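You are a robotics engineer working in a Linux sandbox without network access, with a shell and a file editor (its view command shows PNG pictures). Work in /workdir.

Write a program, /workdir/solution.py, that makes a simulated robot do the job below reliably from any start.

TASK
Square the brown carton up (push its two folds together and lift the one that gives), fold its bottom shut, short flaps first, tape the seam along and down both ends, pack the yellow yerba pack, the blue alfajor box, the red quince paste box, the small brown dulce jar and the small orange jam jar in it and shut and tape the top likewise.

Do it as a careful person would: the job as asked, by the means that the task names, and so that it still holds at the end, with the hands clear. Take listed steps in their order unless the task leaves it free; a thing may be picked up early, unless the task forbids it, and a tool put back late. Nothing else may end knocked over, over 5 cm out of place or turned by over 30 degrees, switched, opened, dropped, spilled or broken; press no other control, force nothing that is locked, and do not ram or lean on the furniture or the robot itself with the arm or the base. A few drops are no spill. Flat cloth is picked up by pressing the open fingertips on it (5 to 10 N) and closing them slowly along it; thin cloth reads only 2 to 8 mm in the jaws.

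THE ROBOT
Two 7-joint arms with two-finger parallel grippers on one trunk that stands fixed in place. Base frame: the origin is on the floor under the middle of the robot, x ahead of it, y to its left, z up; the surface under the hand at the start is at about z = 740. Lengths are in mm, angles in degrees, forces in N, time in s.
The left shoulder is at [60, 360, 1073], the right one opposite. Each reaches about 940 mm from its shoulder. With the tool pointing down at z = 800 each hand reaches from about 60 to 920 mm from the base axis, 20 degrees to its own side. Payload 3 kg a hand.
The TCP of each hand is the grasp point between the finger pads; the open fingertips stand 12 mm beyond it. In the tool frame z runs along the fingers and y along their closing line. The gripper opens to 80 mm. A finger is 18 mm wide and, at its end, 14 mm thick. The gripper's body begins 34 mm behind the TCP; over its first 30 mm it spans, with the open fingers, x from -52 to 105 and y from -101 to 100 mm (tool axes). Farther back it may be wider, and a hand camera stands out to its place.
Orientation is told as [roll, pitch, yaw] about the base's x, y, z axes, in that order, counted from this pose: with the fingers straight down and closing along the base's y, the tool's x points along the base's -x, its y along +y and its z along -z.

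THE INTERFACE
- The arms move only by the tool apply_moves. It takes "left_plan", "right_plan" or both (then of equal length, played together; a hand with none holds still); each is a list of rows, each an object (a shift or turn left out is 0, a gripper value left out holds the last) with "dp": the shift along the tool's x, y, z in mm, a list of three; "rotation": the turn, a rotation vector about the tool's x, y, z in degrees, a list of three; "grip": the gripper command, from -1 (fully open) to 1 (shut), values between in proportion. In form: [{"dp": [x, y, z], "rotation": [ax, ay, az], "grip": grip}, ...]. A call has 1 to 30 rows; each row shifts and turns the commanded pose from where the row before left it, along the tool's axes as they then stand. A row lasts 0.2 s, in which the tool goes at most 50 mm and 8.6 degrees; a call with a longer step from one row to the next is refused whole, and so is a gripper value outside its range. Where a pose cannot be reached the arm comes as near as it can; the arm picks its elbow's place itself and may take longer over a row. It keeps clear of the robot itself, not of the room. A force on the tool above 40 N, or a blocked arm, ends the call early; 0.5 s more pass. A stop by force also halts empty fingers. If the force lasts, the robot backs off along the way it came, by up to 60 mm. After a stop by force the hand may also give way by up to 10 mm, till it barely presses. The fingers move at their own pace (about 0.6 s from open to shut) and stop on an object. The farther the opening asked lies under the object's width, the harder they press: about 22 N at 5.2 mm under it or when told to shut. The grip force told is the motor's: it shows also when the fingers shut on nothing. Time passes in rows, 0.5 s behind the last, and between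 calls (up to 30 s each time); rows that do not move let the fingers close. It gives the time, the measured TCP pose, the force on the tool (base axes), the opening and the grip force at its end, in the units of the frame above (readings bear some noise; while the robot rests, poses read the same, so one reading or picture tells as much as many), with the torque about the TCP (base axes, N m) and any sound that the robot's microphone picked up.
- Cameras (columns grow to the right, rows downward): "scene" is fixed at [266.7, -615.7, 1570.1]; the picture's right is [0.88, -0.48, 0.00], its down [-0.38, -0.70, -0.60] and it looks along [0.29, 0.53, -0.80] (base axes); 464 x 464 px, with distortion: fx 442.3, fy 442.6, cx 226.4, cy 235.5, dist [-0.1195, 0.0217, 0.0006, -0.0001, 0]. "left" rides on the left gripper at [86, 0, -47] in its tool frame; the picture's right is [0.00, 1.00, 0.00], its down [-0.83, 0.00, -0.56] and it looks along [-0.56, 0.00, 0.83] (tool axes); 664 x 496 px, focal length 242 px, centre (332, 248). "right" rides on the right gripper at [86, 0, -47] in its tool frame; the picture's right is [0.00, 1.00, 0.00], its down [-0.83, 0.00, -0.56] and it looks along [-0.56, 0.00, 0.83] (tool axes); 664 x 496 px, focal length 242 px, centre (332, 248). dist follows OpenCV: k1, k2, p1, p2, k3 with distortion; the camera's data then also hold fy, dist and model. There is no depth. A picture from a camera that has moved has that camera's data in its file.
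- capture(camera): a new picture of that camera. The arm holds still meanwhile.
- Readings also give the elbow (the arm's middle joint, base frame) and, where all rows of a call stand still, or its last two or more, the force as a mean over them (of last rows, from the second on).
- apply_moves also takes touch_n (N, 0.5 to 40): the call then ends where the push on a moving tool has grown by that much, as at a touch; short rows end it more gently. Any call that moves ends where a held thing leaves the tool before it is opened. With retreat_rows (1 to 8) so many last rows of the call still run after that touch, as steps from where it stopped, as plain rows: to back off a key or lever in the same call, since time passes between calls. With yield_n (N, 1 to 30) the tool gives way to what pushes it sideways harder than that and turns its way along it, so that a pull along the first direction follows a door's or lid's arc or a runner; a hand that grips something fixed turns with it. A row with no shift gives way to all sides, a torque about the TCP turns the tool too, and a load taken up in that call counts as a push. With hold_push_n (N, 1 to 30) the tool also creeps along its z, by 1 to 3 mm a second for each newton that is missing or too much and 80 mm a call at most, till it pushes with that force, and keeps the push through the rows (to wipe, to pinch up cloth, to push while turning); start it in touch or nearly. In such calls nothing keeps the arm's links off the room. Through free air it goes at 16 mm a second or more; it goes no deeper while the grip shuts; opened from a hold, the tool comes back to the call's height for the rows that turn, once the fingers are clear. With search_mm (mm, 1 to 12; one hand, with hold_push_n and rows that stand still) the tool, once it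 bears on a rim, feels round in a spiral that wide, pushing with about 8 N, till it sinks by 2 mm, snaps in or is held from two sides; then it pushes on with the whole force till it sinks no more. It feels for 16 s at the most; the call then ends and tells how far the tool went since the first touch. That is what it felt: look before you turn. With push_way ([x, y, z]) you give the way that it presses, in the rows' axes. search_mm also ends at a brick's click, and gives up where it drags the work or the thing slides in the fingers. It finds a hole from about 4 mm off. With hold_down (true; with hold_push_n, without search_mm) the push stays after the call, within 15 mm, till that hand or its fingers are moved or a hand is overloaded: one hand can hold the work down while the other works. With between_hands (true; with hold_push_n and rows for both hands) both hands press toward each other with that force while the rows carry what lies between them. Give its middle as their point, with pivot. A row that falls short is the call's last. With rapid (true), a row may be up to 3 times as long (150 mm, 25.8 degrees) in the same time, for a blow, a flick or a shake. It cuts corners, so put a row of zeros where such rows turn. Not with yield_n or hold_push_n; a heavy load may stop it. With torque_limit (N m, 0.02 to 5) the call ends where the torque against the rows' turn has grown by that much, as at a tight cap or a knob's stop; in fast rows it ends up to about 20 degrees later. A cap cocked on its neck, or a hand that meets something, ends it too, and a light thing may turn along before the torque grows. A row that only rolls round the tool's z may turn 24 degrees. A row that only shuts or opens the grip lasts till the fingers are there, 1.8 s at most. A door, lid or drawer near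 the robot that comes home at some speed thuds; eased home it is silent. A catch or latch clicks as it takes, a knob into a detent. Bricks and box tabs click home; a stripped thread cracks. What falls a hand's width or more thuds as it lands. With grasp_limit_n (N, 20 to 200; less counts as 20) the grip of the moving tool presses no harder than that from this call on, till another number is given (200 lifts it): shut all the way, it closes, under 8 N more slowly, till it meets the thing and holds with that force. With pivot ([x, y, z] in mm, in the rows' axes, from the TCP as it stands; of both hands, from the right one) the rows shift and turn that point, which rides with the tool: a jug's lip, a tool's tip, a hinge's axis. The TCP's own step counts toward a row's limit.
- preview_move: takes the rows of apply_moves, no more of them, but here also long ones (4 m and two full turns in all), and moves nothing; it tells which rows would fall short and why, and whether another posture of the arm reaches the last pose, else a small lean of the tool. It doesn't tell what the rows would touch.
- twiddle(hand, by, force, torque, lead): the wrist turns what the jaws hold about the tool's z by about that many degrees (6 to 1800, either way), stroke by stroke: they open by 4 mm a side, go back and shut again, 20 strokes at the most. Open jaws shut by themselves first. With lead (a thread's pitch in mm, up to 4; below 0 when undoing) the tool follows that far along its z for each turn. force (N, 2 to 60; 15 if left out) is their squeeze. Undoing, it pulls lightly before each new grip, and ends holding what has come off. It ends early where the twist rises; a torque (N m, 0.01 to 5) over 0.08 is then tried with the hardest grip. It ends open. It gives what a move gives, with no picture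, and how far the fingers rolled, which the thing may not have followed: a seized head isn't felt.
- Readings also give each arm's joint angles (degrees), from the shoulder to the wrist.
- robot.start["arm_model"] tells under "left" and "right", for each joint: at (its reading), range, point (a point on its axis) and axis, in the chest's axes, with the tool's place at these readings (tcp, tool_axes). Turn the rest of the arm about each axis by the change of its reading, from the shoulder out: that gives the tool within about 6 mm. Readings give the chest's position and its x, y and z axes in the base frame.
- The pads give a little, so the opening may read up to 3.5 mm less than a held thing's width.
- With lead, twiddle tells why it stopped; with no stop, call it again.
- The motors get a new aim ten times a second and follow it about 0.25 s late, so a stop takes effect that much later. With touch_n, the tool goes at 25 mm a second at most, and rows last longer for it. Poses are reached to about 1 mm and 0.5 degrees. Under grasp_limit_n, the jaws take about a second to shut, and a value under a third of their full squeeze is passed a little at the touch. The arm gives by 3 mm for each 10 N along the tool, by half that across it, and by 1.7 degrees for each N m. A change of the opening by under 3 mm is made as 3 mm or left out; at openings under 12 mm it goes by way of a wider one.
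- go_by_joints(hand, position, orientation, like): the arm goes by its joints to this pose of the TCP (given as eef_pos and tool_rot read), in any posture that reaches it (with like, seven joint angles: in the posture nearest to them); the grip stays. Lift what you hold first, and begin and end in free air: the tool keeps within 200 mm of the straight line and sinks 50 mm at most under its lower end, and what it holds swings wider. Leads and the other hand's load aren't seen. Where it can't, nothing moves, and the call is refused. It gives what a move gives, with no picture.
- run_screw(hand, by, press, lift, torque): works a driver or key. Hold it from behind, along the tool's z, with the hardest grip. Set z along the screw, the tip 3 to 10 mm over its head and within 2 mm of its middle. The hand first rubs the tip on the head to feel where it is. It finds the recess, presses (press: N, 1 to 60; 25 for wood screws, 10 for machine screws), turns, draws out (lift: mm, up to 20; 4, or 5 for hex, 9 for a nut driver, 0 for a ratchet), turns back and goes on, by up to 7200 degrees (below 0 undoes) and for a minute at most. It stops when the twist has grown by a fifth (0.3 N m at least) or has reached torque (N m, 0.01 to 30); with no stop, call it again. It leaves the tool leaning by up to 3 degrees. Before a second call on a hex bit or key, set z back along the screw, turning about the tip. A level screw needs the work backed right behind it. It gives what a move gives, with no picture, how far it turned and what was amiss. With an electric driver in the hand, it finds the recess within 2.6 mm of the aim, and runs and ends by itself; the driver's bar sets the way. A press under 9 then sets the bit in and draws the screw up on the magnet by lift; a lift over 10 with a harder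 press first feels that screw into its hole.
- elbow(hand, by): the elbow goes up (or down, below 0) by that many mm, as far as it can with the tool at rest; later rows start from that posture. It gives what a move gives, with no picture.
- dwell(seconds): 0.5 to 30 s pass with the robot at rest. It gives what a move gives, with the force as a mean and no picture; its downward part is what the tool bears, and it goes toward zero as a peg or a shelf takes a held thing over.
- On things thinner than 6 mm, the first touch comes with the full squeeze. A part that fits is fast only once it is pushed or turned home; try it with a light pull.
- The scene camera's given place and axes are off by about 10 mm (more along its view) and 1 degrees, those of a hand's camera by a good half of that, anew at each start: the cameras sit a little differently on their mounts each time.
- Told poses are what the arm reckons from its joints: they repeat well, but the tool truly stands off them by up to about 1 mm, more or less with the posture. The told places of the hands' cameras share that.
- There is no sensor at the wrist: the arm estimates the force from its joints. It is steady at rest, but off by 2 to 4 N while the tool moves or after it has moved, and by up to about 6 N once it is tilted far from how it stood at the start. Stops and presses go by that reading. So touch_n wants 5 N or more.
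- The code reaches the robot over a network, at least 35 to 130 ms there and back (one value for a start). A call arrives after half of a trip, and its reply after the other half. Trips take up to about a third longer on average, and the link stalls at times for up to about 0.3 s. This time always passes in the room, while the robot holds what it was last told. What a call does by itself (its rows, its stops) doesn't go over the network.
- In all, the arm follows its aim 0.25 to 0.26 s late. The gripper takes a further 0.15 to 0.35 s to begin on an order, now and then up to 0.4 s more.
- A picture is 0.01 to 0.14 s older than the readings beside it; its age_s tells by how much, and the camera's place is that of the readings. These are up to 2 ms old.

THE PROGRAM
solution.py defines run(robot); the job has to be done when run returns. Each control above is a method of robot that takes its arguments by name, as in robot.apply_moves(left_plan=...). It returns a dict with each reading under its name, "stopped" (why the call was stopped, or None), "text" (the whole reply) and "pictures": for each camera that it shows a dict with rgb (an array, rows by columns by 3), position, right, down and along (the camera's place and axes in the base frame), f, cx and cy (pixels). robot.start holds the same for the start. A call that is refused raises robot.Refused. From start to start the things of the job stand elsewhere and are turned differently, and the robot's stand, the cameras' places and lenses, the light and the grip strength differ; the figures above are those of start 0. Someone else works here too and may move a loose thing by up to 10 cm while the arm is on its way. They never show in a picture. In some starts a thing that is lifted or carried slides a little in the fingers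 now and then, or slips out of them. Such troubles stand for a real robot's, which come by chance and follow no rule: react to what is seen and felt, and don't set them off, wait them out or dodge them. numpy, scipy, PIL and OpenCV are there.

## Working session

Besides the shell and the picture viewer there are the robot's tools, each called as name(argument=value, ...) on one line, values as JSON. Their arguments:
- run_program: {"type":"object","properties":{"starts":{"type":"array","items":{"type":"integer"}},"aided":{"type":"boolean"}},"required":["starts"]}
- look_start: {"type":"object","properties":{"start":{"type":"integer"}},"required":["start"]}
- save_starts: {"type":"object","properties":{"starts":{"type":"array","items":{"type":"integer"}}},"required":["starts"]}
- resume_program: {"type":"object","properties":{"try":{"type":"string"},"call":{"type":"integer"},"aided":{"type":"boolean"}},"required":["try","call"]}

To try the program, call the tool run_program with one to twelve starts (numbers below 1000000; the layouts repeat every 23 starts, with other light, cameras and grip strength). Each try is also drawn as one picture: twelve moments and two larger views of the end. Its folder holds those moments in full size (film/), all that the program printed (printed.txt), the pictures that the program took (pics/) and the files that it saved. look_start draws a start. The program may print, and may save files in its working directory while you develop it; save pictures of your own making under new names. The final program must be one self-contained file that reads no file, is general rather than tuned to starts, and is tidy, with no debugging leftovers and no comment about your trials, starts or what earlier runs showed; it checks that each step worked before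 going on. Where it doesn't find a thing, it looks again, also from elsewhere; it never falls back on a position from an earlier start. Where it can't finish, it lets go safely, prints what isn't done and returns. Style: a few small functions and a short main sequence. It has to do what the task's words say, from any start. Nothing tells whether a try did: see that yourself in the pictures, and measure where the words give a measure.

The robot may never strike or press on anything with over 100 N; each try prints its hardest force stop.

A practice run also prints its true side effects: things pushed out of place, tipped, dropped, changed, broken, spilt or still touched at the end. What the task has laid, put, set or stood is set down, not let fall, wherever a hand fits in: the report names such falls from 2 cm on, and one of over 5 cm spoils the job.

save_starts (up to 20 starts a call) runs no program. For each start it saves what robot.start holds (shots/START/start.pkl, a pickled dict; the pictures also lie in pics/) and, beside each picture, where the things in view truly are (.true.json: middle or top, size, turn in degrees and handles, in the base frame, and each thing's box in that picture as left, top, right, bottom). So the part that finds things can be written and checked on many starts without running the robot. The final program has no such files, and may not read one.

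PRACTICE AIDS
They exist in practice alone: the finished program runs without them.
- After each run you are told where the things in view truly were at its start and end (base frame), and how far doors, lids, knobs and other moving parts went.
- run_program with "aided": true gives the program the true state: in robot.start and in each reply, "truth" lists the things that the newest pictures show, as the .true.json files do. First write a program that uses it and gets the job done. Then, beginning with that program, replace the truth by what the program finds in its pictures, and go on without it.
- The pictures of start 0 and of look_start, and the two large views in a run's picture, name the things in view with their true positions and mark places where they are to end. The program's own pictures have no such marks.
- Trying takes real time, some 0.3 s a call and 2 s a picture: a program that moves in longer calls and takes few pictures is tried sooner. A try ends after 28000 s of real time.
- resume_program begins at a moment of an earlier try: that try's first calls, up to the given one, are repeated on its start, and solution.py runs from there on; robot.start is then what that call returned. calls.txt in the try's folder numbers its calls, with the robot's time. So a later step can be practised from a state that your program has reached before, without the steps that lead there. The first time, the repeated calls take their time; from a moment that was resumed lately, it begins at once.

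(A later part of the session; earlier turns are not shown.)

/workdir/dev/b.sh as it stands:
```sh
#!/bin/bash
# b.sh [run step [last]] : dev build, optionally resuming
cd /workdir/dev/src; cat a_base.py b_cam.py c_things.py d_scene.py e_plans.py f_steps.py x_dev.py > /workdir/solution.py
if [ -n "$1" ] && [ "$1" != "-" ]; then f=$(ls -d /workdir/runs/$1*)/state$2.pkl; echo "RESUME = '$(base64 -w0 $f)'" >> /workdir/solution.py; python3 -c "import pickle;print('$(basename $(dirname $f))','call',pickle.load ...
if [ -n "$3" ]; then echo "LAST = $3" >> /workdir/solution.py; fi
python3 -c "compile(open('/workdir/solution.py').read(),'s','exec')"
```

```bash
cd /workdir; cat dev/src/e_plans.py
```

```text
# ---------------------------------------------------------------- strokes, mostly in the carton's frame

def skin(parts):
    """Balls without size all over convex parts."""
    points = [a + (b - a) * f for corners in parts for a in corners[::2] for b in corners[1::2] for f in np.linspace(0, 1, 9)]
    return np.insert(np.unique(np.round(np.array(points) / 10) * 10, axis=0), 3, 0, 1)


def drag_strokes(start, end):
    """The open right fingertips press on the flat carton and draw it along."""
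    way = [blend(start, end, f) @ shift(0, -80, 16.5) @ DOWN for f in np.linspace(0, 1, 5)]
    return [(25, {'right': [raised(way[0], 90), raised(way[0], 20)]}), (4, {'right': way[:1]}), (12, {'right': way[1:]}),
            (40, {'right': [raised(way[-1], 90)]})]


def slid(angle):
    return 60 * (1 - cos(min(angle, 90)))


def stop_pose(angle, gap=0, up=0):
    """The edges of both left fingertips against the fold that stays on the table."""
    lean = max(3, angle - 58)
    return shift(0, 120 - slid(angle) + gap, 1.9 + 22 * sin(lean) + up) @ rx(-lean) @ rz(-90) @ DOWN @ shift(9, 0, -12)


def straddle(angle, gap=0, up=0):
    """The outer finger of the open right hand behind the fold that rises, the inner one over the wall next to it."""
    press = np.interp(angle, (45, 75, 90, 110, 150), (0.5, 3, 5, 4, -1))
    height = 160 * sin(max(angle, 2)) + 3.5 - press + up
    return shift(0, -120 - slid(angle) - 160 * cos(angle) - gap, height) @ rx(8) @ DOWN @ shift(0, 40, -12)


def squaring_strokes(start):
    """Both folds are pushed together and one is lifted; then the right hand takes it past square, so that it stays."""
    def both(*stations): return {'left': [stop_pose(*s) for s in stations], 'right': [straddle(*s) for s in stations]}
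    push = [(a, np.interp(a, (0, 2, 6, 15, 30, 60), (-1, -7, -8, -5, -3, 0))) for a in (0, 2, 6, 15, 30, 45, 60, 75, 85, 93)]
    return at(shift(0, slid(start)), [
        (25, both((start, 12, 100), (start, 12, 14))), (5, both((start, 12), *(s for s in push if s[0] >= start))),
        (20, {'left': [stop_pose(93, 25, 25), stop_pose(80, 70, 130), stop_pose(70, 150, 230)]}),
        (6, {'right': [straddle(a) for a in (100, 110, 122)]}), (2.5, {'right': [straddle(a) for a in (127, 132)]}),
        (8, {'right': [straddle(a, 0, 2.5) for a in (120, 110, 100, 90)] + [straddle(80, 0, 8), straddle(75, 10, 12)]}),
        (40, {'right': [straddle(75, 10, 110)]})])


def turning_strokes(start, end, size, contact, roll, turn):
    """The fingertips of both hands clamp a box of this size, turn it about y, and set it down."""
    def clamp(*stations):
        frames = [blend(start, end, f) @ shift(*apply(shift(0, 0, z) @ ry(turn * f), (0, 0, contact))) for f, z, _ in stations]
        return pair(frames, [shift(0, size[1] / 2 + gap + 9 * abs(sin(lean))) @ ry(roll + turn * f) @ rx(lean - 90) @ rz(90)
                             @ DOWN @ shift(0, 0, -12) for f, _, gap in stations for lean in [14 * cos(roll + turn * f)]])
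    first, top, last = size[2] / 2, np.hypot(size[0], size[2]) / 2 + 15, size[0 if turn == 90 else 2] / 2
    near, away = clamp((0, first, 22)), clamp((1, last - 1, 22))
    return [(40, {hand: [raised(near[hand][0], 130), *near[hand]] for hand in HANDS}), (8, clamp((0, first, 6))),
            (3, clamp((0, first, -4.5))), (15, clamp((0, top, -4.5))),
            (20, clamp(*((f, top, -4.5) for f in np.linspace(0, 1, 13)), (1, last + 8, -4.5))),
            (3, clamp((1, last - 1, -4.5))), (6, away), (40, {hand: [raised(away[hand][0], 130)] for hand in HANDS})]


def standing_up_strokes(tube, angle, end):
    return turning_strokes(tube @ shift(0, -115 * cos(angle) / sin(angle)), end @ rz(-90), (260, 247, 167), 32, -45, 90)


def flipping_strokes(start, end):
    return turning_strokes(start, end, (247, 167, 184), 25, -180, 180)


def sliding_strokes(start, end, camera):
    """The left hand pinches a standing long flap and slides the carton along."""
    way = [blend(start, end, f) @ shift(0, 81.75, BOTTOM_UP + 62) @ rz(camera) @ DOWN for f in np.linspace(0, 1, 9)]
    return [(20, {'left': [raised(way[0], 70), way[0]]}), (15, {'left': way[1:]}), (30, {'left': [raised(way[-1], 70)]})]


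def on_flap(half, hinge, r, angle, across=0):
    """A point on the outside of the flap that is hinged at y = half and folded in by the angle."""
    return shift(across, half, hinge) @ rx(angle) @ shift(0, 2, r) @ rx(-angle)


def end_push(r, angle, lean, camera, height, across):
    """The inner finger of the open hand on a short flap; y points to that end, and the camera to x = camera."""
    return on_flap(121.5, height - 2, r, angle, across) @ rx(-lean) @ shift(0, 50, 11) @ rz(90 + 90 * camera) @ DOWN


def bridge(angle):
    """The outer finger of the open hand on a short top flap, the other one reaching over the middle."""
    return on_flap(121.5, UPRIGHT - 2, 70 + max(angle, 0) / 30, angle, -50) @ shift(0, -41 - angle / 15) @ ry(6) @ DOWN @ shift(8, 0, -11)


def side_push(r, angle, height, lean):
    """Both fingertips on the left long flap."""
    edge = np.interp(angle, (30, 90), (9, -7))
    return on_flap(81.75, height + 2, r, angle) @ rx(-lean) @ rz(-90) @ DOWN @ shift(edge, 0, -11)


def bottom_ends_strokes():
    """The short bottom flaps go far in, so that they stay down by themselves."""
    way = [end_push(*s, 1, BOTTOM_UP, -10) for s in ((60, -30, 30), (55, 0, 30), (55, 30, 30), (48, 50, 30), (48, 70, 30),
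                                                     (48, 90, 30), (45, 120, 30), (42, 130, 25), (38, 140, 20), (35, 150, 15))]
    return [(25, pair(rz(-90), [raised(way[0], 110), way[0]])), (6, pair(rz(-90), way[1:])),
            (10, pair(rz(-90), way[-2:4:-1] + [shift(0, 30, 110) @ way[3]]))]


def bottom_sides_strokes():
    way = [side_push(r, a, BOTTOM_UP, 30) for r, a in ((60, -30), (55, 0), (55, 30), (52, 60), (48, 80), (48, 94))]
    return [(25, pair(np.eye(4), [raised(way[0], 90), way[0]])), (7, pair(np.eye(4), way[1:])),
            (12, pair(np.eye(4), way[-2:1:-1] + [shift(0, 50, 90) @ way[2]]))]


def spreading_strokes():
    """Fingertips inside the long top flaps bend them outwards."""
    def inside(angle):
        return shift(0, 81.75, UPRIGHT + 2) @ rx(-angle) @ shift(0, -2, 58) @ rx(angle - 8) @ rz(-90) @ DOWN @ shift(-9, 0, -12)
    return [(20, pair(np.eye(4), [shift(0, 80, 90) @ inside(-12), raised(inside(-12), 50), inside(-12)])),
            (7, pair(np.eye(4), [inside(a) for a in np.linspace(0, 68, 6)])),
            (15, pair(np.eye(4), [inside(34), inside(5), raised(inside(5), 90)]))]


def top_ends_strokes():
    """The left hand folds the far short flap and comes down on the near one, which the right hand folds and leaves."""
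    stations = ((-18, -18, 66, -8), (0, 0, 66, -8), (20, 20, 64, -3), (40, 40, 60, 2), (40, 70, 52, 8), (40, 97, 45, 12),
                (65, 97, 45, 12), (88, 97, 45, 12))
    plan = {'left': [rz(-90) @ bridge(far) for far, *_ in stations],
            'right': [rz(90) @ end_push(r, near, lean, -1, UPRIGHT, -12) for _, near, r, lean in stations]}
    return [(20, {hand: [raised(poses[0], 70), poses[0]] for hand, poses in plan.items()}), (7, part(plan, 1)),
            (10, {'right': [shift(*d) @ plan['right'][-1] for d in ((-10, -5, 30), (-20, -55, 75), (-20, -150, 115))]})]


def top_sides_strokes():
    """The right long flap takes the short ones over from the left hand, which then folds the other long flap."""
    def pushes(*stations): return [side_push(r, angle, UPRIGHT, 42) for r, angle in stations]
    right = [rz(180) @ pose for pose in pushes(*((68, a) for a in (-50, -30, -10, 10, 30, 45)), (60, 70), (50, 85), (48, 95))]
    left, held = pushes((68, -50), (68, -30), (68, 0), (68, 30), (58, 60), (50, 85), (48, 95)), rz(-90) @ bridge(88)
    back = pushes((48, 70), (48, 50), (48, 30)) + [shift(0, 60, 100) @ side_push(58, 20, UPRIGHT, 42)]
    return [(25, {'right': [shift(0, -20, 90) @ right[0], right[0]]}), (8, {'right': right[1:6]}),
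            (12, {'left': [shift(0, 10, 50) @ held, shift(0, 80, 130) @ held, raised(left[0], 90)]}), (8, {'right': right[6:]}),
            (8, {'left': left}), (12, pair(np.eye(4), back))]


GUN_GRASP = shift(-45, -17, 29) @ DOWN
GUN_BALLS = swept([inv(GUN_GRASP)], np.array([(-138, -17, 29, 20), (-100, -17, 29, 20), (35, 9, 29, 60), (95, -20, 29, 42),
                                              (135, -42, 29, 36)], float))


def taping_strokes(height):
    """The gun's roller goes up the far end, along the seam and down the near end, where the blade cuts the tape."""
    def gun(*stations):
        return {'right': [shift(x, 0, height + 3.75 + z) @ ry(90 - tilt) @ rx(90) @ shift(-141.5, 50.5, -29) @ GUN_GRASP
                          for x, z, tilt in stations]}
    return [(20, gun((175, 30, 0), (150, -46, 0))), (3, gun((127, -46, 0))), (5, gun((127, -3, 0))),
            (3, gun(*((120 + 7 * cos(a), 13.5 * sin(a) - 3, 0) for a in (30, 60, 90)))), (8, gun((40, 10.5, 0))),
            (8, gun((-110, 10, 36))), (4, gun((-122, 9, 42), (-134, 6, 48), (-139, -6, 55), (-125, -8, 55), (-125, -40, 55))),
            (4, gun((-127, -40, 48), (-128, -40, 39))), (10, gun((-165, -40, 39), (-175, 30, 39)))]


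def holding_strokes(height, x):
    """The open left fingertips hold both long flaps down."""
    def over(*heights): return {'left': [shift(x, 0, height + z) @ DOWN for z in heights]}
    return [(25, over(100, 70)), (8, over(7.75)), (20, over(55, 100))]


# where each good is let down (x, tilt); how it may be held (y, pitch, side); how the shut fingers then shove it
# (x, z, tilt), and how far they open to press it against the end
BOX_HOLDS = ((-8, 12, -1), (-8, 12, 1), (0, 25, -1), (0, 25, 1))
PACKING = {'yerba pack': ((-38, -22), BOX_HOLDS, ((0, 46, 0), (-12, 46, -8)), 80),
           'alfajor box': ((24, 10), BOX_HOLDS, ((-24, 52, -10), (14, 46, 0)), 70),
           'quince box': ((-24, -10), BOX_HOLDS, ((10, 41, 0), (-12, 41, 0)), 0),
           'dulce jar': ((15, 0), ((30, 25, -1), (-30, -5, 1)), (), 0),
           'jam jar': ((15, 0), ((-30, -5, -1), (30, 25, 1)), (), 0)}
GRIP_DEPTH = 5


def slot(x, z, tilt, y, pitch, side):
    """The left hand in the carton, closing along it, with its camera to the side and the fingers swung to x by the tilt."""
    return shift(x, y * side, z) @ ry(-tilt) @ rz(-90 * side) @ ry(pitch) @ DOWN


def packing_strokes(name, hold):
    (x, tilt), (_, _, width, height) = PACKING[name][0], GOODS[name]
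    z = 3.5 + (height - GRIP_DEPTH) * cos(tilt) + width / 2 * abs(sin(tilt))
    return [(20, {'left': [slot(0, 290, 0, *hold), slot(0, 120, 0, *hold), slot(x, z + 14, tilt, *hold)]}),
            (3, {'left': [slot(x, z - 4, tilt, *hold)]}), (15, {'left': [slot(x / 2, height + 40, 0, *hold)]}),
            (30, {'left': [slot(0, 120, 0, *hold), slot(0, 270, 0, 0, 18, hold[2])]})]


def shoving_strokes(name, side):
    behind, against = PACKING[name][2]
    way = [slot(*station, -8, 12, side) for station in ((behind[0], GOODS[name][3] + 30, behind[2]), behind, against)]
    return [(10, {'left': way[:2]}), (5, {'left': way[2:]})]
```

```bash
cd /workdir; cat dev/src/f_steps.py dev/src/x_dev.py
```

```text
# ---------------------------------------------------------------- the steps

def require(condition, complaint):
    if not condition:
        raise Trouble(complaint)


def scatter(xs, ys, yaws):
    return np.random.default_rng(0).uniform(*np.array([xs, ys, yaws]).T, (1200, 3))


def squaring_site(scene):
    """Where the flat carton can be opened and taken up; the place where it lies is preferred."""
    here = np.array([*scene.carton.pose[:2, 3], heading(scene.carton.pose)])
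    places = np.vstack([here, scatter((max(scene.edge + 70, 420), 700), (-330, -50), (-30, 30))])
    costs = 0.03 * norm((places - here) * [1, 1, 3]) + 8 * (np.arange(len(places)) > 0) + 0.1 * np.maximum(510 - places[:, 0], 0)
    tube = shift(0, -slid(90))
    room = np.vstack([swept([shift(0, -slid(a))], skin(tube_parts(a)[:1])) for a in (2, 135)])
    return scene.choose_site(places, costs, [squaring_strokes(0), standing_up_strokes(tube, 80, tube @ rz(90))[:4]], room,
                             skin(tube_parts(2)[:1]))


def make_room(scene):
    for _ in range(3):
        site = squaring_site(scene)
        if apart(site, scene.carton.pose) < 8:
            return
        strokes = drag_strokes(scene.carton.pose, site)
        scene.approach(strokes, 80, scene.carton)
        scene.rig.follow(strokes)
        scene.expect(site)


def square(scene):
    rig, carton = scene.rig, scene.carton
    scene.expect()
    if carton.shape[0] < 10:
        make_room(scene)
    if carton.shape[0] < 68:
        start = carton.shape[0] * (carton.shape[0] > 10)
        strokes = at(carton.pose, squaring_strokes(start))
        scene.approach(strokes, 80, carton)
        rig.grip(['left'], 50)
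        rig.follow(strokes[:4])
        rig.move(strokes[4][1], strokes[4][0], touch_n=8)
        rig.follow(strokes[5:])
        scene.expect(carton.pose @ shift(0, slid(start) - slid(90)), shape=(80,))
    require(68 <= carton.shape[0] < 110, 'the carton has not stayed square')


def turn_over(scene, strokes, opening):
    rig = scene.rig
    scene.approach(strokes, opening, scene.carton)
    rig.follow(strokes[:2])
    free = rig.force['left'] - rig.force['right']
    rig.follow(strokes[2:3])
    require(norm(rig.force['left'] - rig.force['right'] - free) > 6, 'the hands do not hold the carton')
    rig.follow(strokes[3:])


def stand_up(scene):
    carton = scene.carton
    places = scatter((max(scene.edge + 100, 450), 650), (-260, -80), (70, 100))
    costs = 0.03 * norm((places - [530, -170, 85]) * [1, 1, 3]) + 0.3 * np.maximum(scene.edge + 135 - places[:, 0], 0)
    tasks = [standing_up_strokes(rz(-90), 90, np.eye(4))[4:], bottom_ends_strokes()]
    site = scene.choose_site(places, costs, tasks, np.array([[0, 0, z, 150] for z in (30, 130)]))
    turn_over(scene, standing_up_strokes(carton.pose, carton.shape[0], site), 70)
    scene.expect(site, standing(BOTTOM_UP), (0, 0, 0, 0))


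def fold_bottom_ends(scene):
    strokes = at(scene.carton.pose, bottom_ends_strokes())
    scene.approach(strokes, 80, scene.carton)
    scene.rig.follow(strokes)
    scene.expect(shape=(0, 0, 86, 86))
    require(min(scene.carton.shape[2:]) > 60, 'a short bottom flap has not stayed down')


def working_site(scene, slide=None):
    """A place, with the seam pointing away from the robot, for taping, turning and packing the carton."""
    places = scatter((max(scene.edge + 102, 460), max(scene.edge + 140, 600)), (-250, -40), (5, 28))
    costs = 0.02 * norm((places - [520, -160, 18]) * [1, 1, 3]) + 0.15 * np.maximum(scene.edge + 145 - places[:, 0], 0)
    tasks = [taping_strokes(BOTTOM_UP), taping_strokes(UPRIGHT), flipping_strokes(np.eye(4), np.eye(4)), spreading_strokes(),
             top_ends_strokes() + top_sides_strokes()[2:5:2], top_sides_strokes()[:2], holding_strokes(BOTTOM_UP, 60),
             *(packing_strokes(name, PACKING[name][1][0]) for name in GOODS)]
    room = np.vstack([swept(joined(tasks[1])['right'], GUN_BALLS), skin(standing(UPRIGHT)(-70, -70, 0, 0))])
    return scene.choose_site(places, costs, tasks, room, slide)


def slide_round(scene):
    rig, carton = scene.rig, scene.carton
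    site = working_site(scene, skin(carton.model(*carton.shape)[:1]))
    strokes = max((sliding_strokes(carton.pose, site, camera) for camera in (0, 180)),
                  key=lambda strokes: best_chain('left', joined(strokes)['left'], scene.blocks(carton))[0])
    scene.approach(strokes, 45, carton)
    rig.follow(strokes[:1])
    rig.grip(['left'], 0, 20)
    rig.follow(strokes[1:2])
    rig.grip(['left'], 30)
    rig.follow(strokes[2:])
    scene.expect(site)
    require(apart(carton.pose, site) < 30, 'the carton has not followed the hand')


def fold_bottom_sides(scene):
    strokes = at(scene.carton.pose, bottom_sides_strokes())
    scene.approach(strokes, 50, scene.carton)
    scene.rig.follow(strokes)
    scene.expect(shape=(53, 53, 88, 88))
    require(min(scene.carton.shape[:2]) > 35, 'a long bottom flap has not stayed folded')


def hover(scene, thing, hand, choose, opening):
    """Brings a hand over a thing and makes sure that it is still there. Returns the chosen poses: over it, at it, ..."""
    for _ in range(5):
        (poses, *details), seen = choose(), thing.pose
        scene.approach([(40, {hand: poses})], opening, *scene.others(scene.things['leaflet'], scene.carton))
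        scene.find(thing, [scene.look(hand)], [hand])
        if norm(thing.pose[:3, 3] - seen[:3, 3]) < 12 and apart(scene.rig.pose[hand], poses[0]) < 10:
            return [thing.pose @ inv(seen) @ pose for pose in poses] + details
    raise Trouble(f'the {thing.name} is not where it was seen')


def fetch_gun(scene):
    rig, gun = scene.rig, scene.gun
    over, grasp = hover(scene, gun, 'right', lambda: [[raised(gun.pose @ GUN_GRASP, h) for h in (130, 0)]], 55)
    rig.move({'right': [over, grasp]}, 15)
    rig.grip(['right'], 0)
    require(18 < rig.opening['right'] < 25, 'the fingers have missed the handle of the tape gun')
    rig.load['right'], scene.gun_home, gun.pose = [GUN_BALLS], gun.pose, None
    rig.move({'right': [over]}, 20)


def return_gun(scene):
    rig, grasp = scene.rig, scene.gun_home @ GUN_GRASP
    rig.travel('right', [raised(grasp, 120), grasp], scene.blocks())
    rig.move({'right': [raised(grasp, 15)]}, 20)
    rig.move({'right': [raised(grasp, -8)]}, 4, touch_n=6)
    rig.grip(['right'], 60)
    rig.load['right'], scene.gun.pose = (), scene.gun_home
    rig.nudge(['right'], (0, 0, 110))


def taped(views, carton, height):
    """The least share of tape that is seen on the seam and on either end."""
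    patches = [box(range(-110, 111, 10), (-12, 12), [height + 4])] + [box([x], (-12, 0, 12), range(height - 30, height - 5, 4)) for x in (-124, 124)]
    return [max(pick(view.likeness('tape'), view.project(apply(carton.pose, patch))).mean() for view in views) for patch in patches]


def tape(scene, height):
    rig, carton = scene.rig, scene.carton
    fetch_gun(scene)
    strokes, first, second = (at(carton.pose, s) for s in (taping_strokes(height), holding_strokes(height, -80), holding_strokes(height, 60)))
    scene.approach(first, 80, carton)
    rig.follow(first[:2])
    scene.approach(strokes, None, carton)
    rig.follow(strokes[:5] + first[2:] + at(carton.pose, [(25, {'left': [shift(-60, 190, height + 110) @ DOWN]})]) + strokes[5:6])
    scene.approach(second, 80, carton)
    heard = rig.follow(second[:2] + strokes[6:] + second[2:])
    return_gun(scene)
    views = scene.expect(shape=(90, 90, 90, 90))
    scene.report = heard, np.round(taped(views, carton, height), 2)
    require(min(carton.shape[:2]) > 78, 'the tape does not hold the flaps shut')


def flip(scene):
    carton = scene.carton
    site = working_site(scene)
    turn_over(scene, flipping_strokes(carton.pose, site), 50)
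    scene.expect(site, standing(UPRIGHT), (0, 0, 0, 0))


def spread(scene):
    strokes = at(scene.carton.pose, spreading_strokes())
    scene.approach(strokes, 50, scene.carton)
    scene.rig.follow(strokes)
    scene.expect(shape=(-32, -32, 0, 0))
    require(max(scene.carton.shape[:2]) < -20, 'a long top flap has not stayed out of the way')


def choose_grasp(scene, thing):
    """The best way to take a good so that it can be packed: the hand's poses, and the hold for the carton."""
    _, length, width, height = GOODS[thing.name]
    hand = np.vstack([HAND_BALLS[HAND_BALLS[:, 2] < -20], [(0, side * (width / 2 + 15), z, 10) for side in (-1, 1) for z in (3, -15)]])
    found = []
    for rank, hold in enumerate(PACKING[thing.name][1]):
        inside = best_chain('left', joined(at(scene.carton.pose, packing_strokes(thing.name, hold)))['left'], [])[0]
        for yaw in range(0, 360, 180 if length > width else 20):
            for lean in (0, 6, -6, 12, -12):
                grasp = thing.pose @ place(0, 0, TRAY_FLOOR + height - GRIP_DEPTH - abs(lean) / 4, yaw) @ rx(lean) @ ry(hold[1]) @ DOWN
                poses = [grasp @ shift(0, 0, -75), grasp, shift(-20, 10, 110) @ grasp]
                room = 10 + 2 * least_gap(swept(poses[:2], hand), scene.blocks(thing, scene.things['tray']))
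                found.append((min(inside, room, 20), abs(lean) / 2 + 1.5 * rank, poses, hold))
    best = (-999,)
    for hope, cost, poses, hold in sorted(found, key=lambda f: f[1] - f[0]):
        if hope - cost > best[0]:
            best = max(best, (min(hope, best_chain('left', poses, [])[0]) - cost, poses, hold), key=lambda f: f[0])
    return best[1:]


def pack(scene, name):
    rig, carton, thing = scene.rig, scene.carton, scene.things[name]
    _, length, width, height = GOODS[name]
    over, grasp, lifted, hold = hover(scene, thing, 'left', lambda: choose_grasp(scene, thing), width + 18)
    rig.move({'left': [over, grasp]}, 20)
    rig.grip(['left'], 0, 20)
    require(abs(rig.opening['left'] - width + 2) < 5, f'the fingers have missed the {name}')
    body = np.array([(side * (length - width) / 2, 0, TRAY_FLOOR + height / 2, 40) for side in (-1, 0, 1)])
    rig.load['left'], thing.pose = [swept([inv(grasp) @ thing.pose], body)], None
    rig.move({'left': [lifted]}, 20)
    strokes = at(carton.pose, packing_strokes(name, hold))
    scene.approach(strokes, None, carton)
    rig.follow(strokes[:1])
    rig.move(strokes[1][1], 3, touch_n=6)
    rig.grip(['left'], width + 8)
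    rig.load['left'] = ()
    rig.move({'left': [rig.aim['left'] @ shift(0, 0, -25)]}, 15)
    rig.follow(strokes[2:3])
    if PACKING[name][2]:
        rig.grip(['left'], 0)
        rig.follow(at(carton.pose, shoving_strokes(name, hold[2])))
        for share in (0.5, 1, 0.5):
            rig.grip(['left'], share * PACKING[name][3])
    rig.follow(strokes[3:])
    rig.grip(['left'], 80)
    scene.find(carton, [scene.look(hand) for hand in HANDS])


def fold_top(scene):
    rig, carton = scene.rig, scene.carton
    scene.expect()
    ends, sides = at(carton.pose, top_ends_strokes()), at(carton.pose, top_sides_strokes())
    scene.approach(ends + sides[2:5:2], 80, carton)
    rig.follow(ends)
    scene.approach(sides[:2] + sides[3:4], 50, carton)
    rig.follow(sides[:4])
    rig.grip(['left'], 50)
    rig.follow(sides[4:])
    scene.expect(shape=(50, 50, 60, 60))
    require(min(carton.shape[:2]) > 25, 'a long top flap has not stayed folded')


STEPS = [('look round', Scene.survey), ('square the carton', square), ('stand it bottom up', stand_up),
         ('fold the short bottom flaps', fold_bottom_ends), ('slide it round', slide_round),
         ('fold the long bottom flaps', fold_bottom_sides), ('tape the bottom', tape, BOTTOM_UP), ('turn it upright', flip),
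         ('open the top', spread), *((f'pack the {name}', pack, name) for name in GOODS), ('shut the top', fold_top),
         ('tape the top', tape, UPRIGHT)]


def run(robot):
    scene = Scene(Rig(robot))
    for k, (_, step, *details) in enumerate(STEPS):
        try:
            step(scene, *details)
        except Trouble as trouble:
            print(f'Stopped, since {trouble}. Not done:', ', '.join(name for name, *_ in STEPS[k:]))
            return


import json, pickle, base64, time, traceback
np.set_printoptions(suppress=True, precision=1, linewidth=200)
TRUE = {'carton': 'brown carton', 'leaflet': 'carton leaflet', 'tape gun': 'red tape gun', 'tray': 'green parts tray', 'yerba pack': 'yellow yerba pack', 'alfajor box': 'blue alfajor box',
        'quince box': 'red quince paste box', 'dulce jar': 'small brown dulce jar', 'jam jar': 'small orange jam jar'}
LOG = open('log.txt', 'w')
def log(*a): print(*a, file=LOG, flush=True)
class Spy:
    def __init__(self, robot, n):
        self.r, self.start, self.Refused, self.n, self.T, self.seen, self.pics = robot, robot.start, robot.Refused, n, {}, {}, {}
        self.note(robot.start); self.fmax = 0
    def note(self, rep):
        self.last = rep
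        for t in rep.get('truth', []): self.T[t['name']] = t; self.seen[t['name']] = self.n
    def __getattr__(self, name):
        def call(**k):
            self.n += 1; rep = getattr(self.r, name)(**k); self.note(rep)
            if name == 'capture': self.pics[self.n] = dict(self.T)
            else:
                f = [np.round(rep[h + '_wrist_force']).astype(int).tolist() for h in HANDS]; self.fmax = max(self.fmax, *norm(np.array(f)))
                heard = [l for l in rep['text'].splitlines() if l.startswith('heard')]
                log(' ', self.n, name[:5], ''.join(h[0] for h in HANDS if h + '_plan' in k) or k.get('hand', ''), *[str(x).replace(' ', '') for x in f], rep['left_opening'], rep['right_opening'], (rep['stopped'] or '')[:150], *heard)
            return rep
        return call
def flaps(T):
    return ' '.join(n.split()[3][0].upper() + n.split()[2][0] + f"{t['now']:.0f}" for n, t in sorted(T.items(), key=lambda i: i[0].split()[::-1]) if n.startswith('brown carton') and n.endswith('flap') and 'now' in t) + \
        ''.join(f" w{t['now']:.0f}" for n, t in T.items() if n == 'brown carton left wall' and 'now' in t)
_spot, _find = Scene.spot, Scene.find
def spot(self, thing, views, anywhere):
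    RECORDS.append(dict(dump(self, 0), name=thing.name, anywhere=anywhere, truth=dict(self.rig.robot.T), seen=dict(self.rig.robot.seen), views=[v.tag for v in views]))
    r = _spot(self, thing, views, anywhere); self.qs.append(round(float(r[2]), 2)); return r
RECORDS, _look = [], Scene.look
def look(self, hand):
    v = _look(self, hand); v.tag = (len(self.rig.robot.pics), hand, cv2.imencode('.png', v.robot)[1].tobytes()); return v
Scene.look = look
def find(self, thing, views=None, hands=HANDS):
    self.qs = []; spy = self.rig.robot
    try: return _find(self, thing, views, hands)
    finally:
        t = spy.T.get(TRUE[thing.name]); err = ''
        if t and thing.pose is not None:
            d = apply(inv(thing.pose), t['centre'])[:2]; a = wrap(t['yaw'] - heading(thing.pose), 180)
            if thing.name == 'carton':
                if thing.model is tube_parts: a = wrap(a + 90, 180)
                else: d[1] -= np.sign(d[1]) * 81.75
            err = f"err {d} {0 if 'jar' in thing.name else a:.1f}" + (f" age{spy.n - spy.seen[t['name']]}" if spy.n - spy.seen[t['name']] > 1 else '')
        log('F', spy.n, thing.name, None if thing.pose is None else np.round([*thing.pose[:2, 3], heading(thing.pose)]), np.round(thing.shape) if len(thing.shape) else '', self.qs, err, flaps(spy.T) if thing.name == 'carton' else '')
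Scene.spot, Scene.find = spot, find
_cs = Scene.choose_site
def cs(self, *a):
    s = _cs(self, *a); log('SITE', np.round([*s[:2, 3], heading(s)])); return s
Scene.choose_site = cs
_move = Rig.move
def _loud_move(self, plan, *a, **k):
    try: return _move(self, plan, *a, **k)
    except Trouble: log('TROUBLE', [l[:260] for l in self.reply['text'].splitlines() if 'short' in l or 'stop' in l][:2], self.q['left'].round(), self.q['right'].round(), [np.round(self.gaps(h, self.q[h][None], [])).ravel().tolist() for h in HANDS]); raise
Rig.move = _loud_move
def dump(scene, k):
    return dict(k=k, n=scene.rig.robot.n, edge=scene.edge, cams={h: (c.mount, c.gain) for h, c in scene.cameras.items()}, things={n: (t.pose, t.shape) for n, t in scene.things.items()},
                height=None if scene.carton.model is tube_parts else scene.carton.model(0, 0, 0, 0)[0][:, 2].max(), aim=scene.rig.aim)
def restore(scene, S):
    scene.edge = S['edge']; scene.rig.aim = S['aim']
    for h, c in scene.cameras.items(): c.mount, c.gain = S['cams'][h]
    for n, t in scene.things.items(): t.pose, t.shape = S['things'][n]
    if S['height']: scene.carton.model = standing(int(S['height']))
RESUME, LAST = None, 99
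def run(robot):
    S = RESUME and pickle.loads(base64.b64decode(RESUME))
    spy = Spy(robot, S['n'] if S else 0); scene = Scene(Rig(spy)); t0 = time.time()
    if S: restore(scene, S)
    try:
        for k, (name, step, *details) in enumerate(STEPS):
            if S and k < S['k']: continue
            if k > LAST: break
            pickle.dump(dump(scene, k), open(f'state{k}.pkl', 'wb')); log('STEP', k, name, spy.n); spy.fmax = 0
            step(scene, *details)
            log('DONE', k, f'fmax {spy.fmax:.0f}', getattr(scene, 'report', '') if step is tape else '')
        print('all done', spy.n, round(time.time() - t0))
    except Exception as e:
        log('FAILED', traceback.format_exc()[-900:]); print('failed at', name, spy.n, repr(e)[:200])
        for c in ('left', 'right', 'scene'): spy.capture(camera=c)
    pickle.dump(RECORDS, open('records.pkl', 'wb'))
```

```bash
cd /workdir/dev; ./b.sh
```

```text
(no output)
```

run_program(starts=[0,1,3,9], aided=true)

```text
start 0: the program ran to its end; ended at 460 s after 304 calls; force stops 0; side effects: none; picture: runs/068_start0/film.png
truly, at the start (base frame, mm): brown carton middle [521.0, -183.0, 742.0], turned -124.0 degrees; yellow yerba pack middle [627.0, 173.0, 775.0], turned 76.0 degrees; brown carton inside top [484.0, -158.0, 823.0], turned -124.0 degrees; blue alfajor box middle [538.0, 196.0, 771.0], turned 76.0 degrees; red quince paste box middle [758.0, 140.0, 767.0], turned 76.0 degrees; small brown dulce jar middle [687.0, 104.0, 779.0], turned 76.0 degrees; small orange jam jar middle [712.0, 205.0, 779.0], turned 76.0 degrees; green parts tray middle [640.0, 170.0, 746.0], turned 76.0 degrees; brown carton left top flap middle [616.0, -198.0, 748.0], turned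 to 0.0 degrees (shut 90.0, open 0.0); brown carton front top flap middle [597.0, -233.0, 742.0], turned to 0.0 degrees (shut 90.0, open 0.0); brown carton left wall middle [543.0, -149.0, 748.0], turned to 2.0 degrees (shut 90.0, open 0.0); brown carton back top flap middle [508.0, -366.0, 751.0], turned to 0.0 degrees (shut 90.0, open 0.0); brown carton back wall middle [432.0, -316.0, 751.0], turned to 178.0 degrees (shut 90.0, open 0.0); carton leaflet middle [813.0, -251.0, 873.0], turned -93.0 degrees; brown carton left bottom flap middle [471.0, -101.0, 748.0], turned to 0.0 degrees (shut 90.0, open 0.0); brown carton front bottom flap middle [445.0, -132.0, 742.0], turned to 0.0 degrees (shut 90.0, open 0.0)
truly, at the end (base frame, mm): brown carton middle [509.0, -69.0, 871.0], turned -156.0 degrees; yellow yerba pack middle [627.0, 173.0, 775.0], turned 76.0 degrees; blue alfajor box middle [538.0, 196.0, 771.0], turned 76.0 degrees; red quince paste box middle [758.0, 140.0, 767.0], turned 76.0 degrees; small brown dulce jar middle [687.0, 104.0, 779.0], turned 76.0 degrees; small orange jam jar middle [712.0, 205.0, 779.0], turned 76.0 degrees; brown carton front bottom flap middle [522.0, -99.0, 946.0], turned to 53.3 degrees (shut 90.0, open 0.0); brown carton back bottom flap middle [559.0, -190.0, 947.0], turned to 53.2 degrees (shut 90.0, open 0.0); brown carton left bottom flap middle [614.0, -111.0, 919.0], turned to 88.3 degrees (shut 90.0, open 0.0); brown carton right bottom flap middle [466.0, -178.0, 919.0], turned to 88.3 degrees (shut 90.0, open 0.0); brown carton left wall middle [652.0, -95.0, 871.0], turned to 88.7 degrees (shut 90.0, open 0.0); brown carton right wall middle [429.0, -194.0, 871.0], turned to 88.7 degrees (shut 90.0, open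 0.0); brown carton back wall middle [572.0, -220.0, 871.0], turned to 91.3 degrees (shut 90.0, open 0.0); brown carton left top flap middle [652.0, -96.0, 784.0], turned to 0.0 degrees (shut 90.0, open 0.0); brown carton right top flap middle [429.0, -194.0, 784.0], turned to -0.0 degrees (shut 90.0, open 0.0); brown carton front top flap middle [509.0, -69.0, 780.0], turned to -0.2 degrees (shut 90.0, open 0.0)
truly, parts that move: brown carton left top flap turns from 90 (shut) to 0 (open) degrees: 0 at the start, 0 to 0 on the way, 0 at the end; brown carton front top flap turns from 90 (shut) to 0 (open) degrees: 0 at the start, -1.6 to 1.5 on the way, -0.2 at the end; brown carton left wall turns from 90 (shut) to 0 (open) degrees: 2 at the start, 2 to 134.1 on the way, 88.7 at the end; brown carton back top flap turns from 90 (shut) to 0 (open) degrees: 0 at the start, -0.1 to 1.1 on the way, 0.8 at the end; brown carton back wall turns from 90 (shut) to 0 (open) degrees: 178 at the start, 45.9 to 178 on the way, 91.3 at the end; brown carton left bottom flap turns from 90 (shut) to 0 (open) degrees: 0 at the start, 0 to 163.3 on the way, 88.3 at the end; brown carton front bottom flap turns from 90 (shut) to 0 (open) degrees: 0 at the start, -0.1 to 90.3 on the way, 53.3 at the end; brown carton right top flap turns from 90 (shut) to 0 (open) degrees: -0 at the start, -0 to -0 on the way, -0 at the end
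failed at tape the bottom 301 Trouble('the tape does not hold the flaps shut')

start 1: the program ran to its end; ended at 423 s after 279 calls; force stops 0; side effects: none; picture: runs/068_start1/film.png
truly, at the start (base frame, mm): brown carton middle [747.0, -172.0, 742.0], turned -112.0 degrees; yellow yerba pack middle [738.0, 192.0, 775.0], turned 65.0 degrees; brown carton inside top [706.0, -156.0, 823.0], turned -112.0 degrees; blue alfajor box middle [654.0, 231.0, 771.0], turned 65.0 degrees; red quince paste box middle [860.0, 136.0, 767.0], turned 65.0 degrees; small brown dulce jar middle [784.0, 114.0, 779.0], turned 65.0 degrees; small orange jam jar middle [828.0, 208.0, 779.0], turned 65.0 degrees; brown carton back bottom flap middle [603.0, -287.0, 751.0], turned to 0.0 degrees (shut 90.0, open 0.0); brown carton back wall middle [688.0, -321.0, 751.0], turned to 178.0 degrees (shut 90.0, open 0.0); brown carton front bottom flap middle [663.0, -138.0, 742.0], turned to 0.0 degrees (shut 90.0, open 0.0); brown carton left bottom flap middle [681.0, -103.0, 748.0], turned to 0.0 degrees (shut 90.0, open 0.0); brown carton back top flap middle [773.0, -355.0, 751.0], turned to 0.0 degrees (shut 90.0, open 0.0); brown carton left wall middle [762.0, -135.0, 748.0], turned to 2.0 degrees (shut 90.0, open 0.0); green parts tray middle [749.0, 187.0, 746.0], turned 65.0 degrees; brown carton front top flap middle [832.0, -206.0, 742.0], turned to 0.0 degrees (shut 90.0, open 0.0); brown carton left top flap middle [843.0, -168.0, 748.0], turned to 0.0 degrees (shut 90.0, open 0.0)
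truly, at the end (base frame, mm): brown carton middle [592.0, -61.0, 871.0], turned -172.0 degrees; yellow yerba pack middle [738.0, 192.0, 775.0], turned 65.0 degrees; brown carton inside top [604.0, -142.0, 916.0], turned -172.0 degrees; blue alfajor box middle [654.0, 231.0, 771.0], turned 65.0 degrees; small brown dulce jar middle [784.0, 114.0, 779.0], turned 65.0 degrees; brown carton back bottom flap middle [610.0, -191.0, 947.0], turned to 52.6 degrees (shut 90.0, open 0.0); brown carton front bottom flap middle [596.0, -93.0, 946.0], turned to 53.2 degrees (shut 90.0, open 0.0); brown carton right bottom flap middle [523.0, -154.0, 920.0], turned to 87.6 degrees (shut 90.0, open 0.0); brown carton left bottom flap middle [683.0, -130.0, 920.0], turned to 87.7 degrees (shut 90.0, open 0.0); brown carton back wall middle [615.0, -223.0, 871.0], turned to 90.5 degrees (shut 90.0, open 0.0); brown carton right wall middle [483.0, -160.0, 871.0], turned to 89.5 degrees (shut 90.0, open 0.0); brown carton left wall middle [724.0, -124.0, 871.0], turned to 89.5 degrees (shut 90.0, open 0.0); brown carton back top flap middle [615.0, -222.0, 780.0], turned to 1.7 degrees (shut 90.0, open 0.0); brown carton front top flap middle [592.0, -61.0, 780.0], turned to -0.2 degrees (shut 90.0, open 0.0); brown carton right top flap middle [483.0, -160.0, 784.0], turned to -0.0 degrees (shut 90.0, open 0.0); brown carton left top flap middle [724.0, -124.0, 784.0], turned to 0.0 degrees (shut 90.0, open 0.0)
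truly, parts that move: brown carton back bottom flap turns from 90 (shut) to 0 (open) degrees: 0 at the start, 0 to 90.3 on the way, 52.6 at the end; brown carton back wall turns from 90 (shut) to 0 (open) degrees: 178 at the start, 45.9 to 178 on the way, 90.5 at the end; brown carton front bottom flap turns from 90 (shut) to 0 (open) degrees: 0 at the start, -0.1 to 90 on the way, 53.2 at the end; brown carton left bottom flap turns from 90 (shut) to 0 (open) degrees: 0 at the start, 0 to 160.3 on the way, 87.7 at the end; brown carton back top flap turns from 90 (shut) to 0 (open) degrees: 0 at the start, -0.1 to 3.5 on the way, 1.7 at the end; brown carton left wall turns from 90 (shut) to 0 (open) degrees: 2 at the start, 2 to 134.1 on the way, 89.5 at the end; brown carton front top flap turns from 90 (shut) to 0 (open) degrees: 0 at the start, -1.2 to 1.9 on the way, -0.2 at the end; brown carton left top flap turns from 90 (shut) to 0 (open) degrees: 0 at the start, 0 to 0 on the way, 0 at the end
failed at tape the bottom 276 Trouble('the tape does not hold the flaps shut')

start 3: the program ran to its end; ended at 700 s after 468 calls; force stops 0; side effects: small brown dulce jar was let fall 2 cm into its place; picture: runs/068_start3/film.png
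truly, at the start (base frame, mm): brown carton middle [610.0, -235.0, 742.0], turned -90.0 degrees; yellow yerba pack middle [567.0, 80.0, 775.0], turned 158.0 degrees; brown carton inside top [565.0, -235.0, 823.0], turned -90.0 degrees; blue alfajor box middle [533.0, -5.0, 771.0], turned 158.0 degrees; red quince paste box middle [618.0, 205.0, 767.0], turned 158.0 degrees; small brown dulce jar middle [643.0, 130.0, 779.0], turned 158.0 degrees; small orange jam jar middle [547.0, 169.0, 779.0], turned 158.0 degrees; brown carton front bottom flap middle [519.0, -235.0, 742.0], turned to 0.0 degrees (shut 90.0, open 0.0); brown carton left bottom flap middle [523.0, -195.0, 748.0], turned to 0.0 degrees (shut 90.0, open 0.0); green parts tray middle [572.0, 92.0, 746.0], turned 158.0 degrees; brown carton back bottom flap middle [519.0, -395.0, 751.0], turned to 0.0 degrees (shut 90.0, open 0.0); brown carton left wall middle [610.0, -195.0, 748.0], turned to 2.0 degrees (shut 90.0, open 0.0); brown carton back wall middle [610.0, -395.0, 751.0], turned to 178.0 degrees (shut 90.0, open 0.0); brown carton left top flap middle [697.0, -195.0, 748.0], turned to 0.0 degrees (shut 90.0, open 0.0); brown carton front top flap middle [701.0, -235.0, 742.0], turned to 0.0 degrees (shut 90.0, open 0.0); brown carton back top flap middle [701.0, -395.0, 751.0], turned to 0.0 degrees (shut 90.0, open 0.0)
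truly, at the end (base frame, mm): brown carton middle [491.0, -172.0, 792.0], turned 23.0 degrees; yellow yerba pack middle [440.0, -276.0, 777.0], turned -62.0 degrees; brown carton inside top [522.0, -247.0, 748.0], turned 23.0 degrees; blue alfajor box middle [605.0, -210.0, 773.0], turned 108.0 degrees; red quince paste box middle [481.0, -256.0, 770.0], turned -62.0 degrees; small brown dulce jar middle [637.0, 148.0, 779.0], turned 156.0 degrees; small orange jam jar middle [547.0, 169.0, 779.0], turned 158.0 degrees; green parts tray middle [572.0, 92.0, 746.0], turned 158.0 degrees; brown carton back top flap middle [564.0, -341.0, 878.0], turned to -30.8 degrees (shut 90.0, open 0.0); brown carton left top flap middle [411.0, -294.0, 880.0], turned to -0.3 degrees (shut 90.0, open 0.0); brown carton left wall middle [411.0, -294.0, 792.0], turned to 89.3 degrees (shut 90.0, open 0.0); brown carton back wall middle [556.0, -322.0, 792.0], turned to 90.7 degrees (shut 90.0, open 0.0); brown carton front top flap middle [483.0, -153.0, 878.0], turned to -30.0 degrees (shut 90.0, open 0.0); brown carton right top flap middle [636.0, -200.0, 880.0], turned to -0.0 degrees (shut 90.0, open 0.0); brown carton right wall middle [636.0, -200.0, 792.0], turned to 89.3 degrees (shut 90.0, open 0.0); brown carton left bottom flap middle [448.0, -278.0, 746.0], turned to 89.9 degrees (shut 90.0, open 0.0)
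truly, parts that move: brown carton front bottom flap turns from 90 (shut) to 0 (open) degrees: 0 at the start, -0.1 to 90.3 on the way, 90.2 at the end; brown carton left bottom flap turns from 90 (shut) to 0 (open) degrees: 0 at the start, 0 to 162.2 on the way, 89.9 at the end; brown carton back bottom flap turns from 90 (shut) to 0 (open) degrees: 0 at the start, 0 to 90.3 on the way, 90.2 at the end; brown carton left wall turns from 90 (shut) to 0 (open) degrees: 2 at the start, 2 to 134.4 on the way, 89.3 at the end; brown carton back wall turns from 90 (shut) to 0 (open) degrees: 178 at the start, 45.6 to 178 on the way, 90.7 at the end; brown carton left top flap turns from 90 (shut) to 0 (open) degrees: 0 at the start, -0.3 to 0 on the way, -0.3 at the end; brown carton front top flap turns from 90 (shut) to 0 (open) degrees: 0 at the start, -64.4 to 1.9 on the way, -30 at the end; brown carton back top flap turns from 90 (shut) to 0 (open) degrees: 0 at the start, -65.6 to 1.3 on the way, -30.8 at the end
failed at pack the dulce jar 465 Trouble('stopped in row 5 (left hand): the held thing left the tool; the commanded pose is now the measured one')

start 9: the program ran to its end; ended at 859 s after 570 calls; force stops 0; side effects: encomienda back top is still touched; encomienda front top is still touched; parcel gun is still touched; encomienda leaflet is still touched; picture: runs/068_start9/film.png
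truly, at the start (base frame, mm): brown carton middle [413.0, -165.0, 742.0], turned -79.0 degrees; yellow yerba pack middle [558.0, 169.0, 775.0], turned 101.0 degrees; brown carton inside top [370.0, -174.0, 823.0], turned -79.0 degrees; blue alfajor box middle [468.0, 151.0, 771.0], turned 101.0 degrees; red quince paste box middle [690.0, 196.0, 767.0], turned 101.0 degrees; small brown dulce jar middle [642.0, 133.0, 779.0], turned 101.0 degrees; small orange jam jar middle [621.0, 235.0, 779.0], turned 101.0 degrees; brown carton back top flap middle [532.0, -306.0, 751.0], turned to 0.0 degrees (shut 90.0, open 0.0); carton leaflet middle [721.0, -226.0, 873.0], turned -84.0 degrees; brown carton right top flap middle [536.0, -346.0, 745.0], turned to -0.0 degrees (shut 90.0, open 0.0); brown carton back wall middle [443.0, -323.0, 751.0], turned to 178.0 degrees (shut 90.0, open 0.0); green parts tray middle [571.0, 172.0, 746.0], turned 101.0 degrees; brown carton right wall middle [450.0, -362.0, 745.0], turned to 2.0 degrees (shut 90.0, open 0.0); brown carton front top flap middle [503.0, -149.0, 742.0], turned to 0.0 degrees (shut 90.0, open 0.0); brown carton left top flap middle [492.0, -110.0, 748.0], turned to 0.0 degrees (shut 90.0, open 0.0); brown carton back bottom flap middle [353.0, -339.0, 751.0], turned to 0.0 degrees (shut 90.0, open 0.0)
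truly, at the end (base frame, mm): brown carton middle [422.0, -27.0, 792.0], turned 28.0 degrees; blue alfajor box middle [534.0, -57.0, 773.0], turned -69.0 degrees; brown carton left top flap middle [389.0, -136.0, 839.0], turned to 89.6 degrees (shut 90.0, open 0.0); red tape gun middle [652.0, 2.0, 991.0], turned 19.0 degrees; brown carton left wall middle [353.0, -155.0, 792.0], turned to 88.9 degrees (shut 90.0, open 0.0); brown carton back top flap middle [482.0, -135.0, 846.0], turned to 86.1 degrees (shut 90.0, open 0.0); brown carton front top flap middle [441.0, -63.0, 845.0], turned to 86.6 degrees (shut 90.0, open 0.0); brown carton back wall middle [500.0, -171.0, 792.0], turned to 91.1 degrees (shut 90.0, open 0.0); brown carton right top flap middle [533.0, -62.0, 839.0], turned to 89.5 degrees (shut 90.0, open 0.0); brown carton right wall middle [569.0, -42.0, 792.0], turned to 88.9 degrees (shut 90.0, open 0.0); carton leaflet middle [721.0, -226.0, 873.0], turned -84.0 degrees; green parts tray middle [571.0, 172.0, 746.0], turned 101.0 degrees
truly, parts that move: brown carton back top flap turns from 90 (shut) to 0 (open) degrees: 0 at the start, -65.4 to 90.3 on the way, 86.1 at the end; brown carton right top flap turns from 90 (shut) to 0 (open) degrees: -0 at the start, -0 to 90 on the way, 89.5 at the end; brown carton back wall turns from 90 (shut) to 0 (open) degrees: 178 at the start, 45.7 to 178 on the way, 91.1 at the end; brown carton right wall turns from 90 (shut) to 0 (open) degrees: 2 at the start, 2 to 134.3 on the way, 88.9 at the end; brown carton front top flap turns from 90 (shut) to 0 (open) degrees: 0 at the start, -65.3 to 90.3 on the way, 86.6 at the end; brown carton left top flap turns from 90 (shut) to 0 (open) degrees: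 0 at the start, -0.2 to 99.8 on the way, 89.6 at the end; brown carton back bottom flap turns from 90 (shut) to 0 (open) degrees: 0 at the start, 0 to 90.3 on the way, 90 at the end; brown carton left wall turns from 90 (shut) to 0 (open) degrees: 2 at the start, 2 to 134.3 on the way, 88.9 at the end
failed at tape the top 567 Trouble('stopped in row 5 (right hand): the arm was blocked (hand on something outside); the commanded pose is now the measured one')
```

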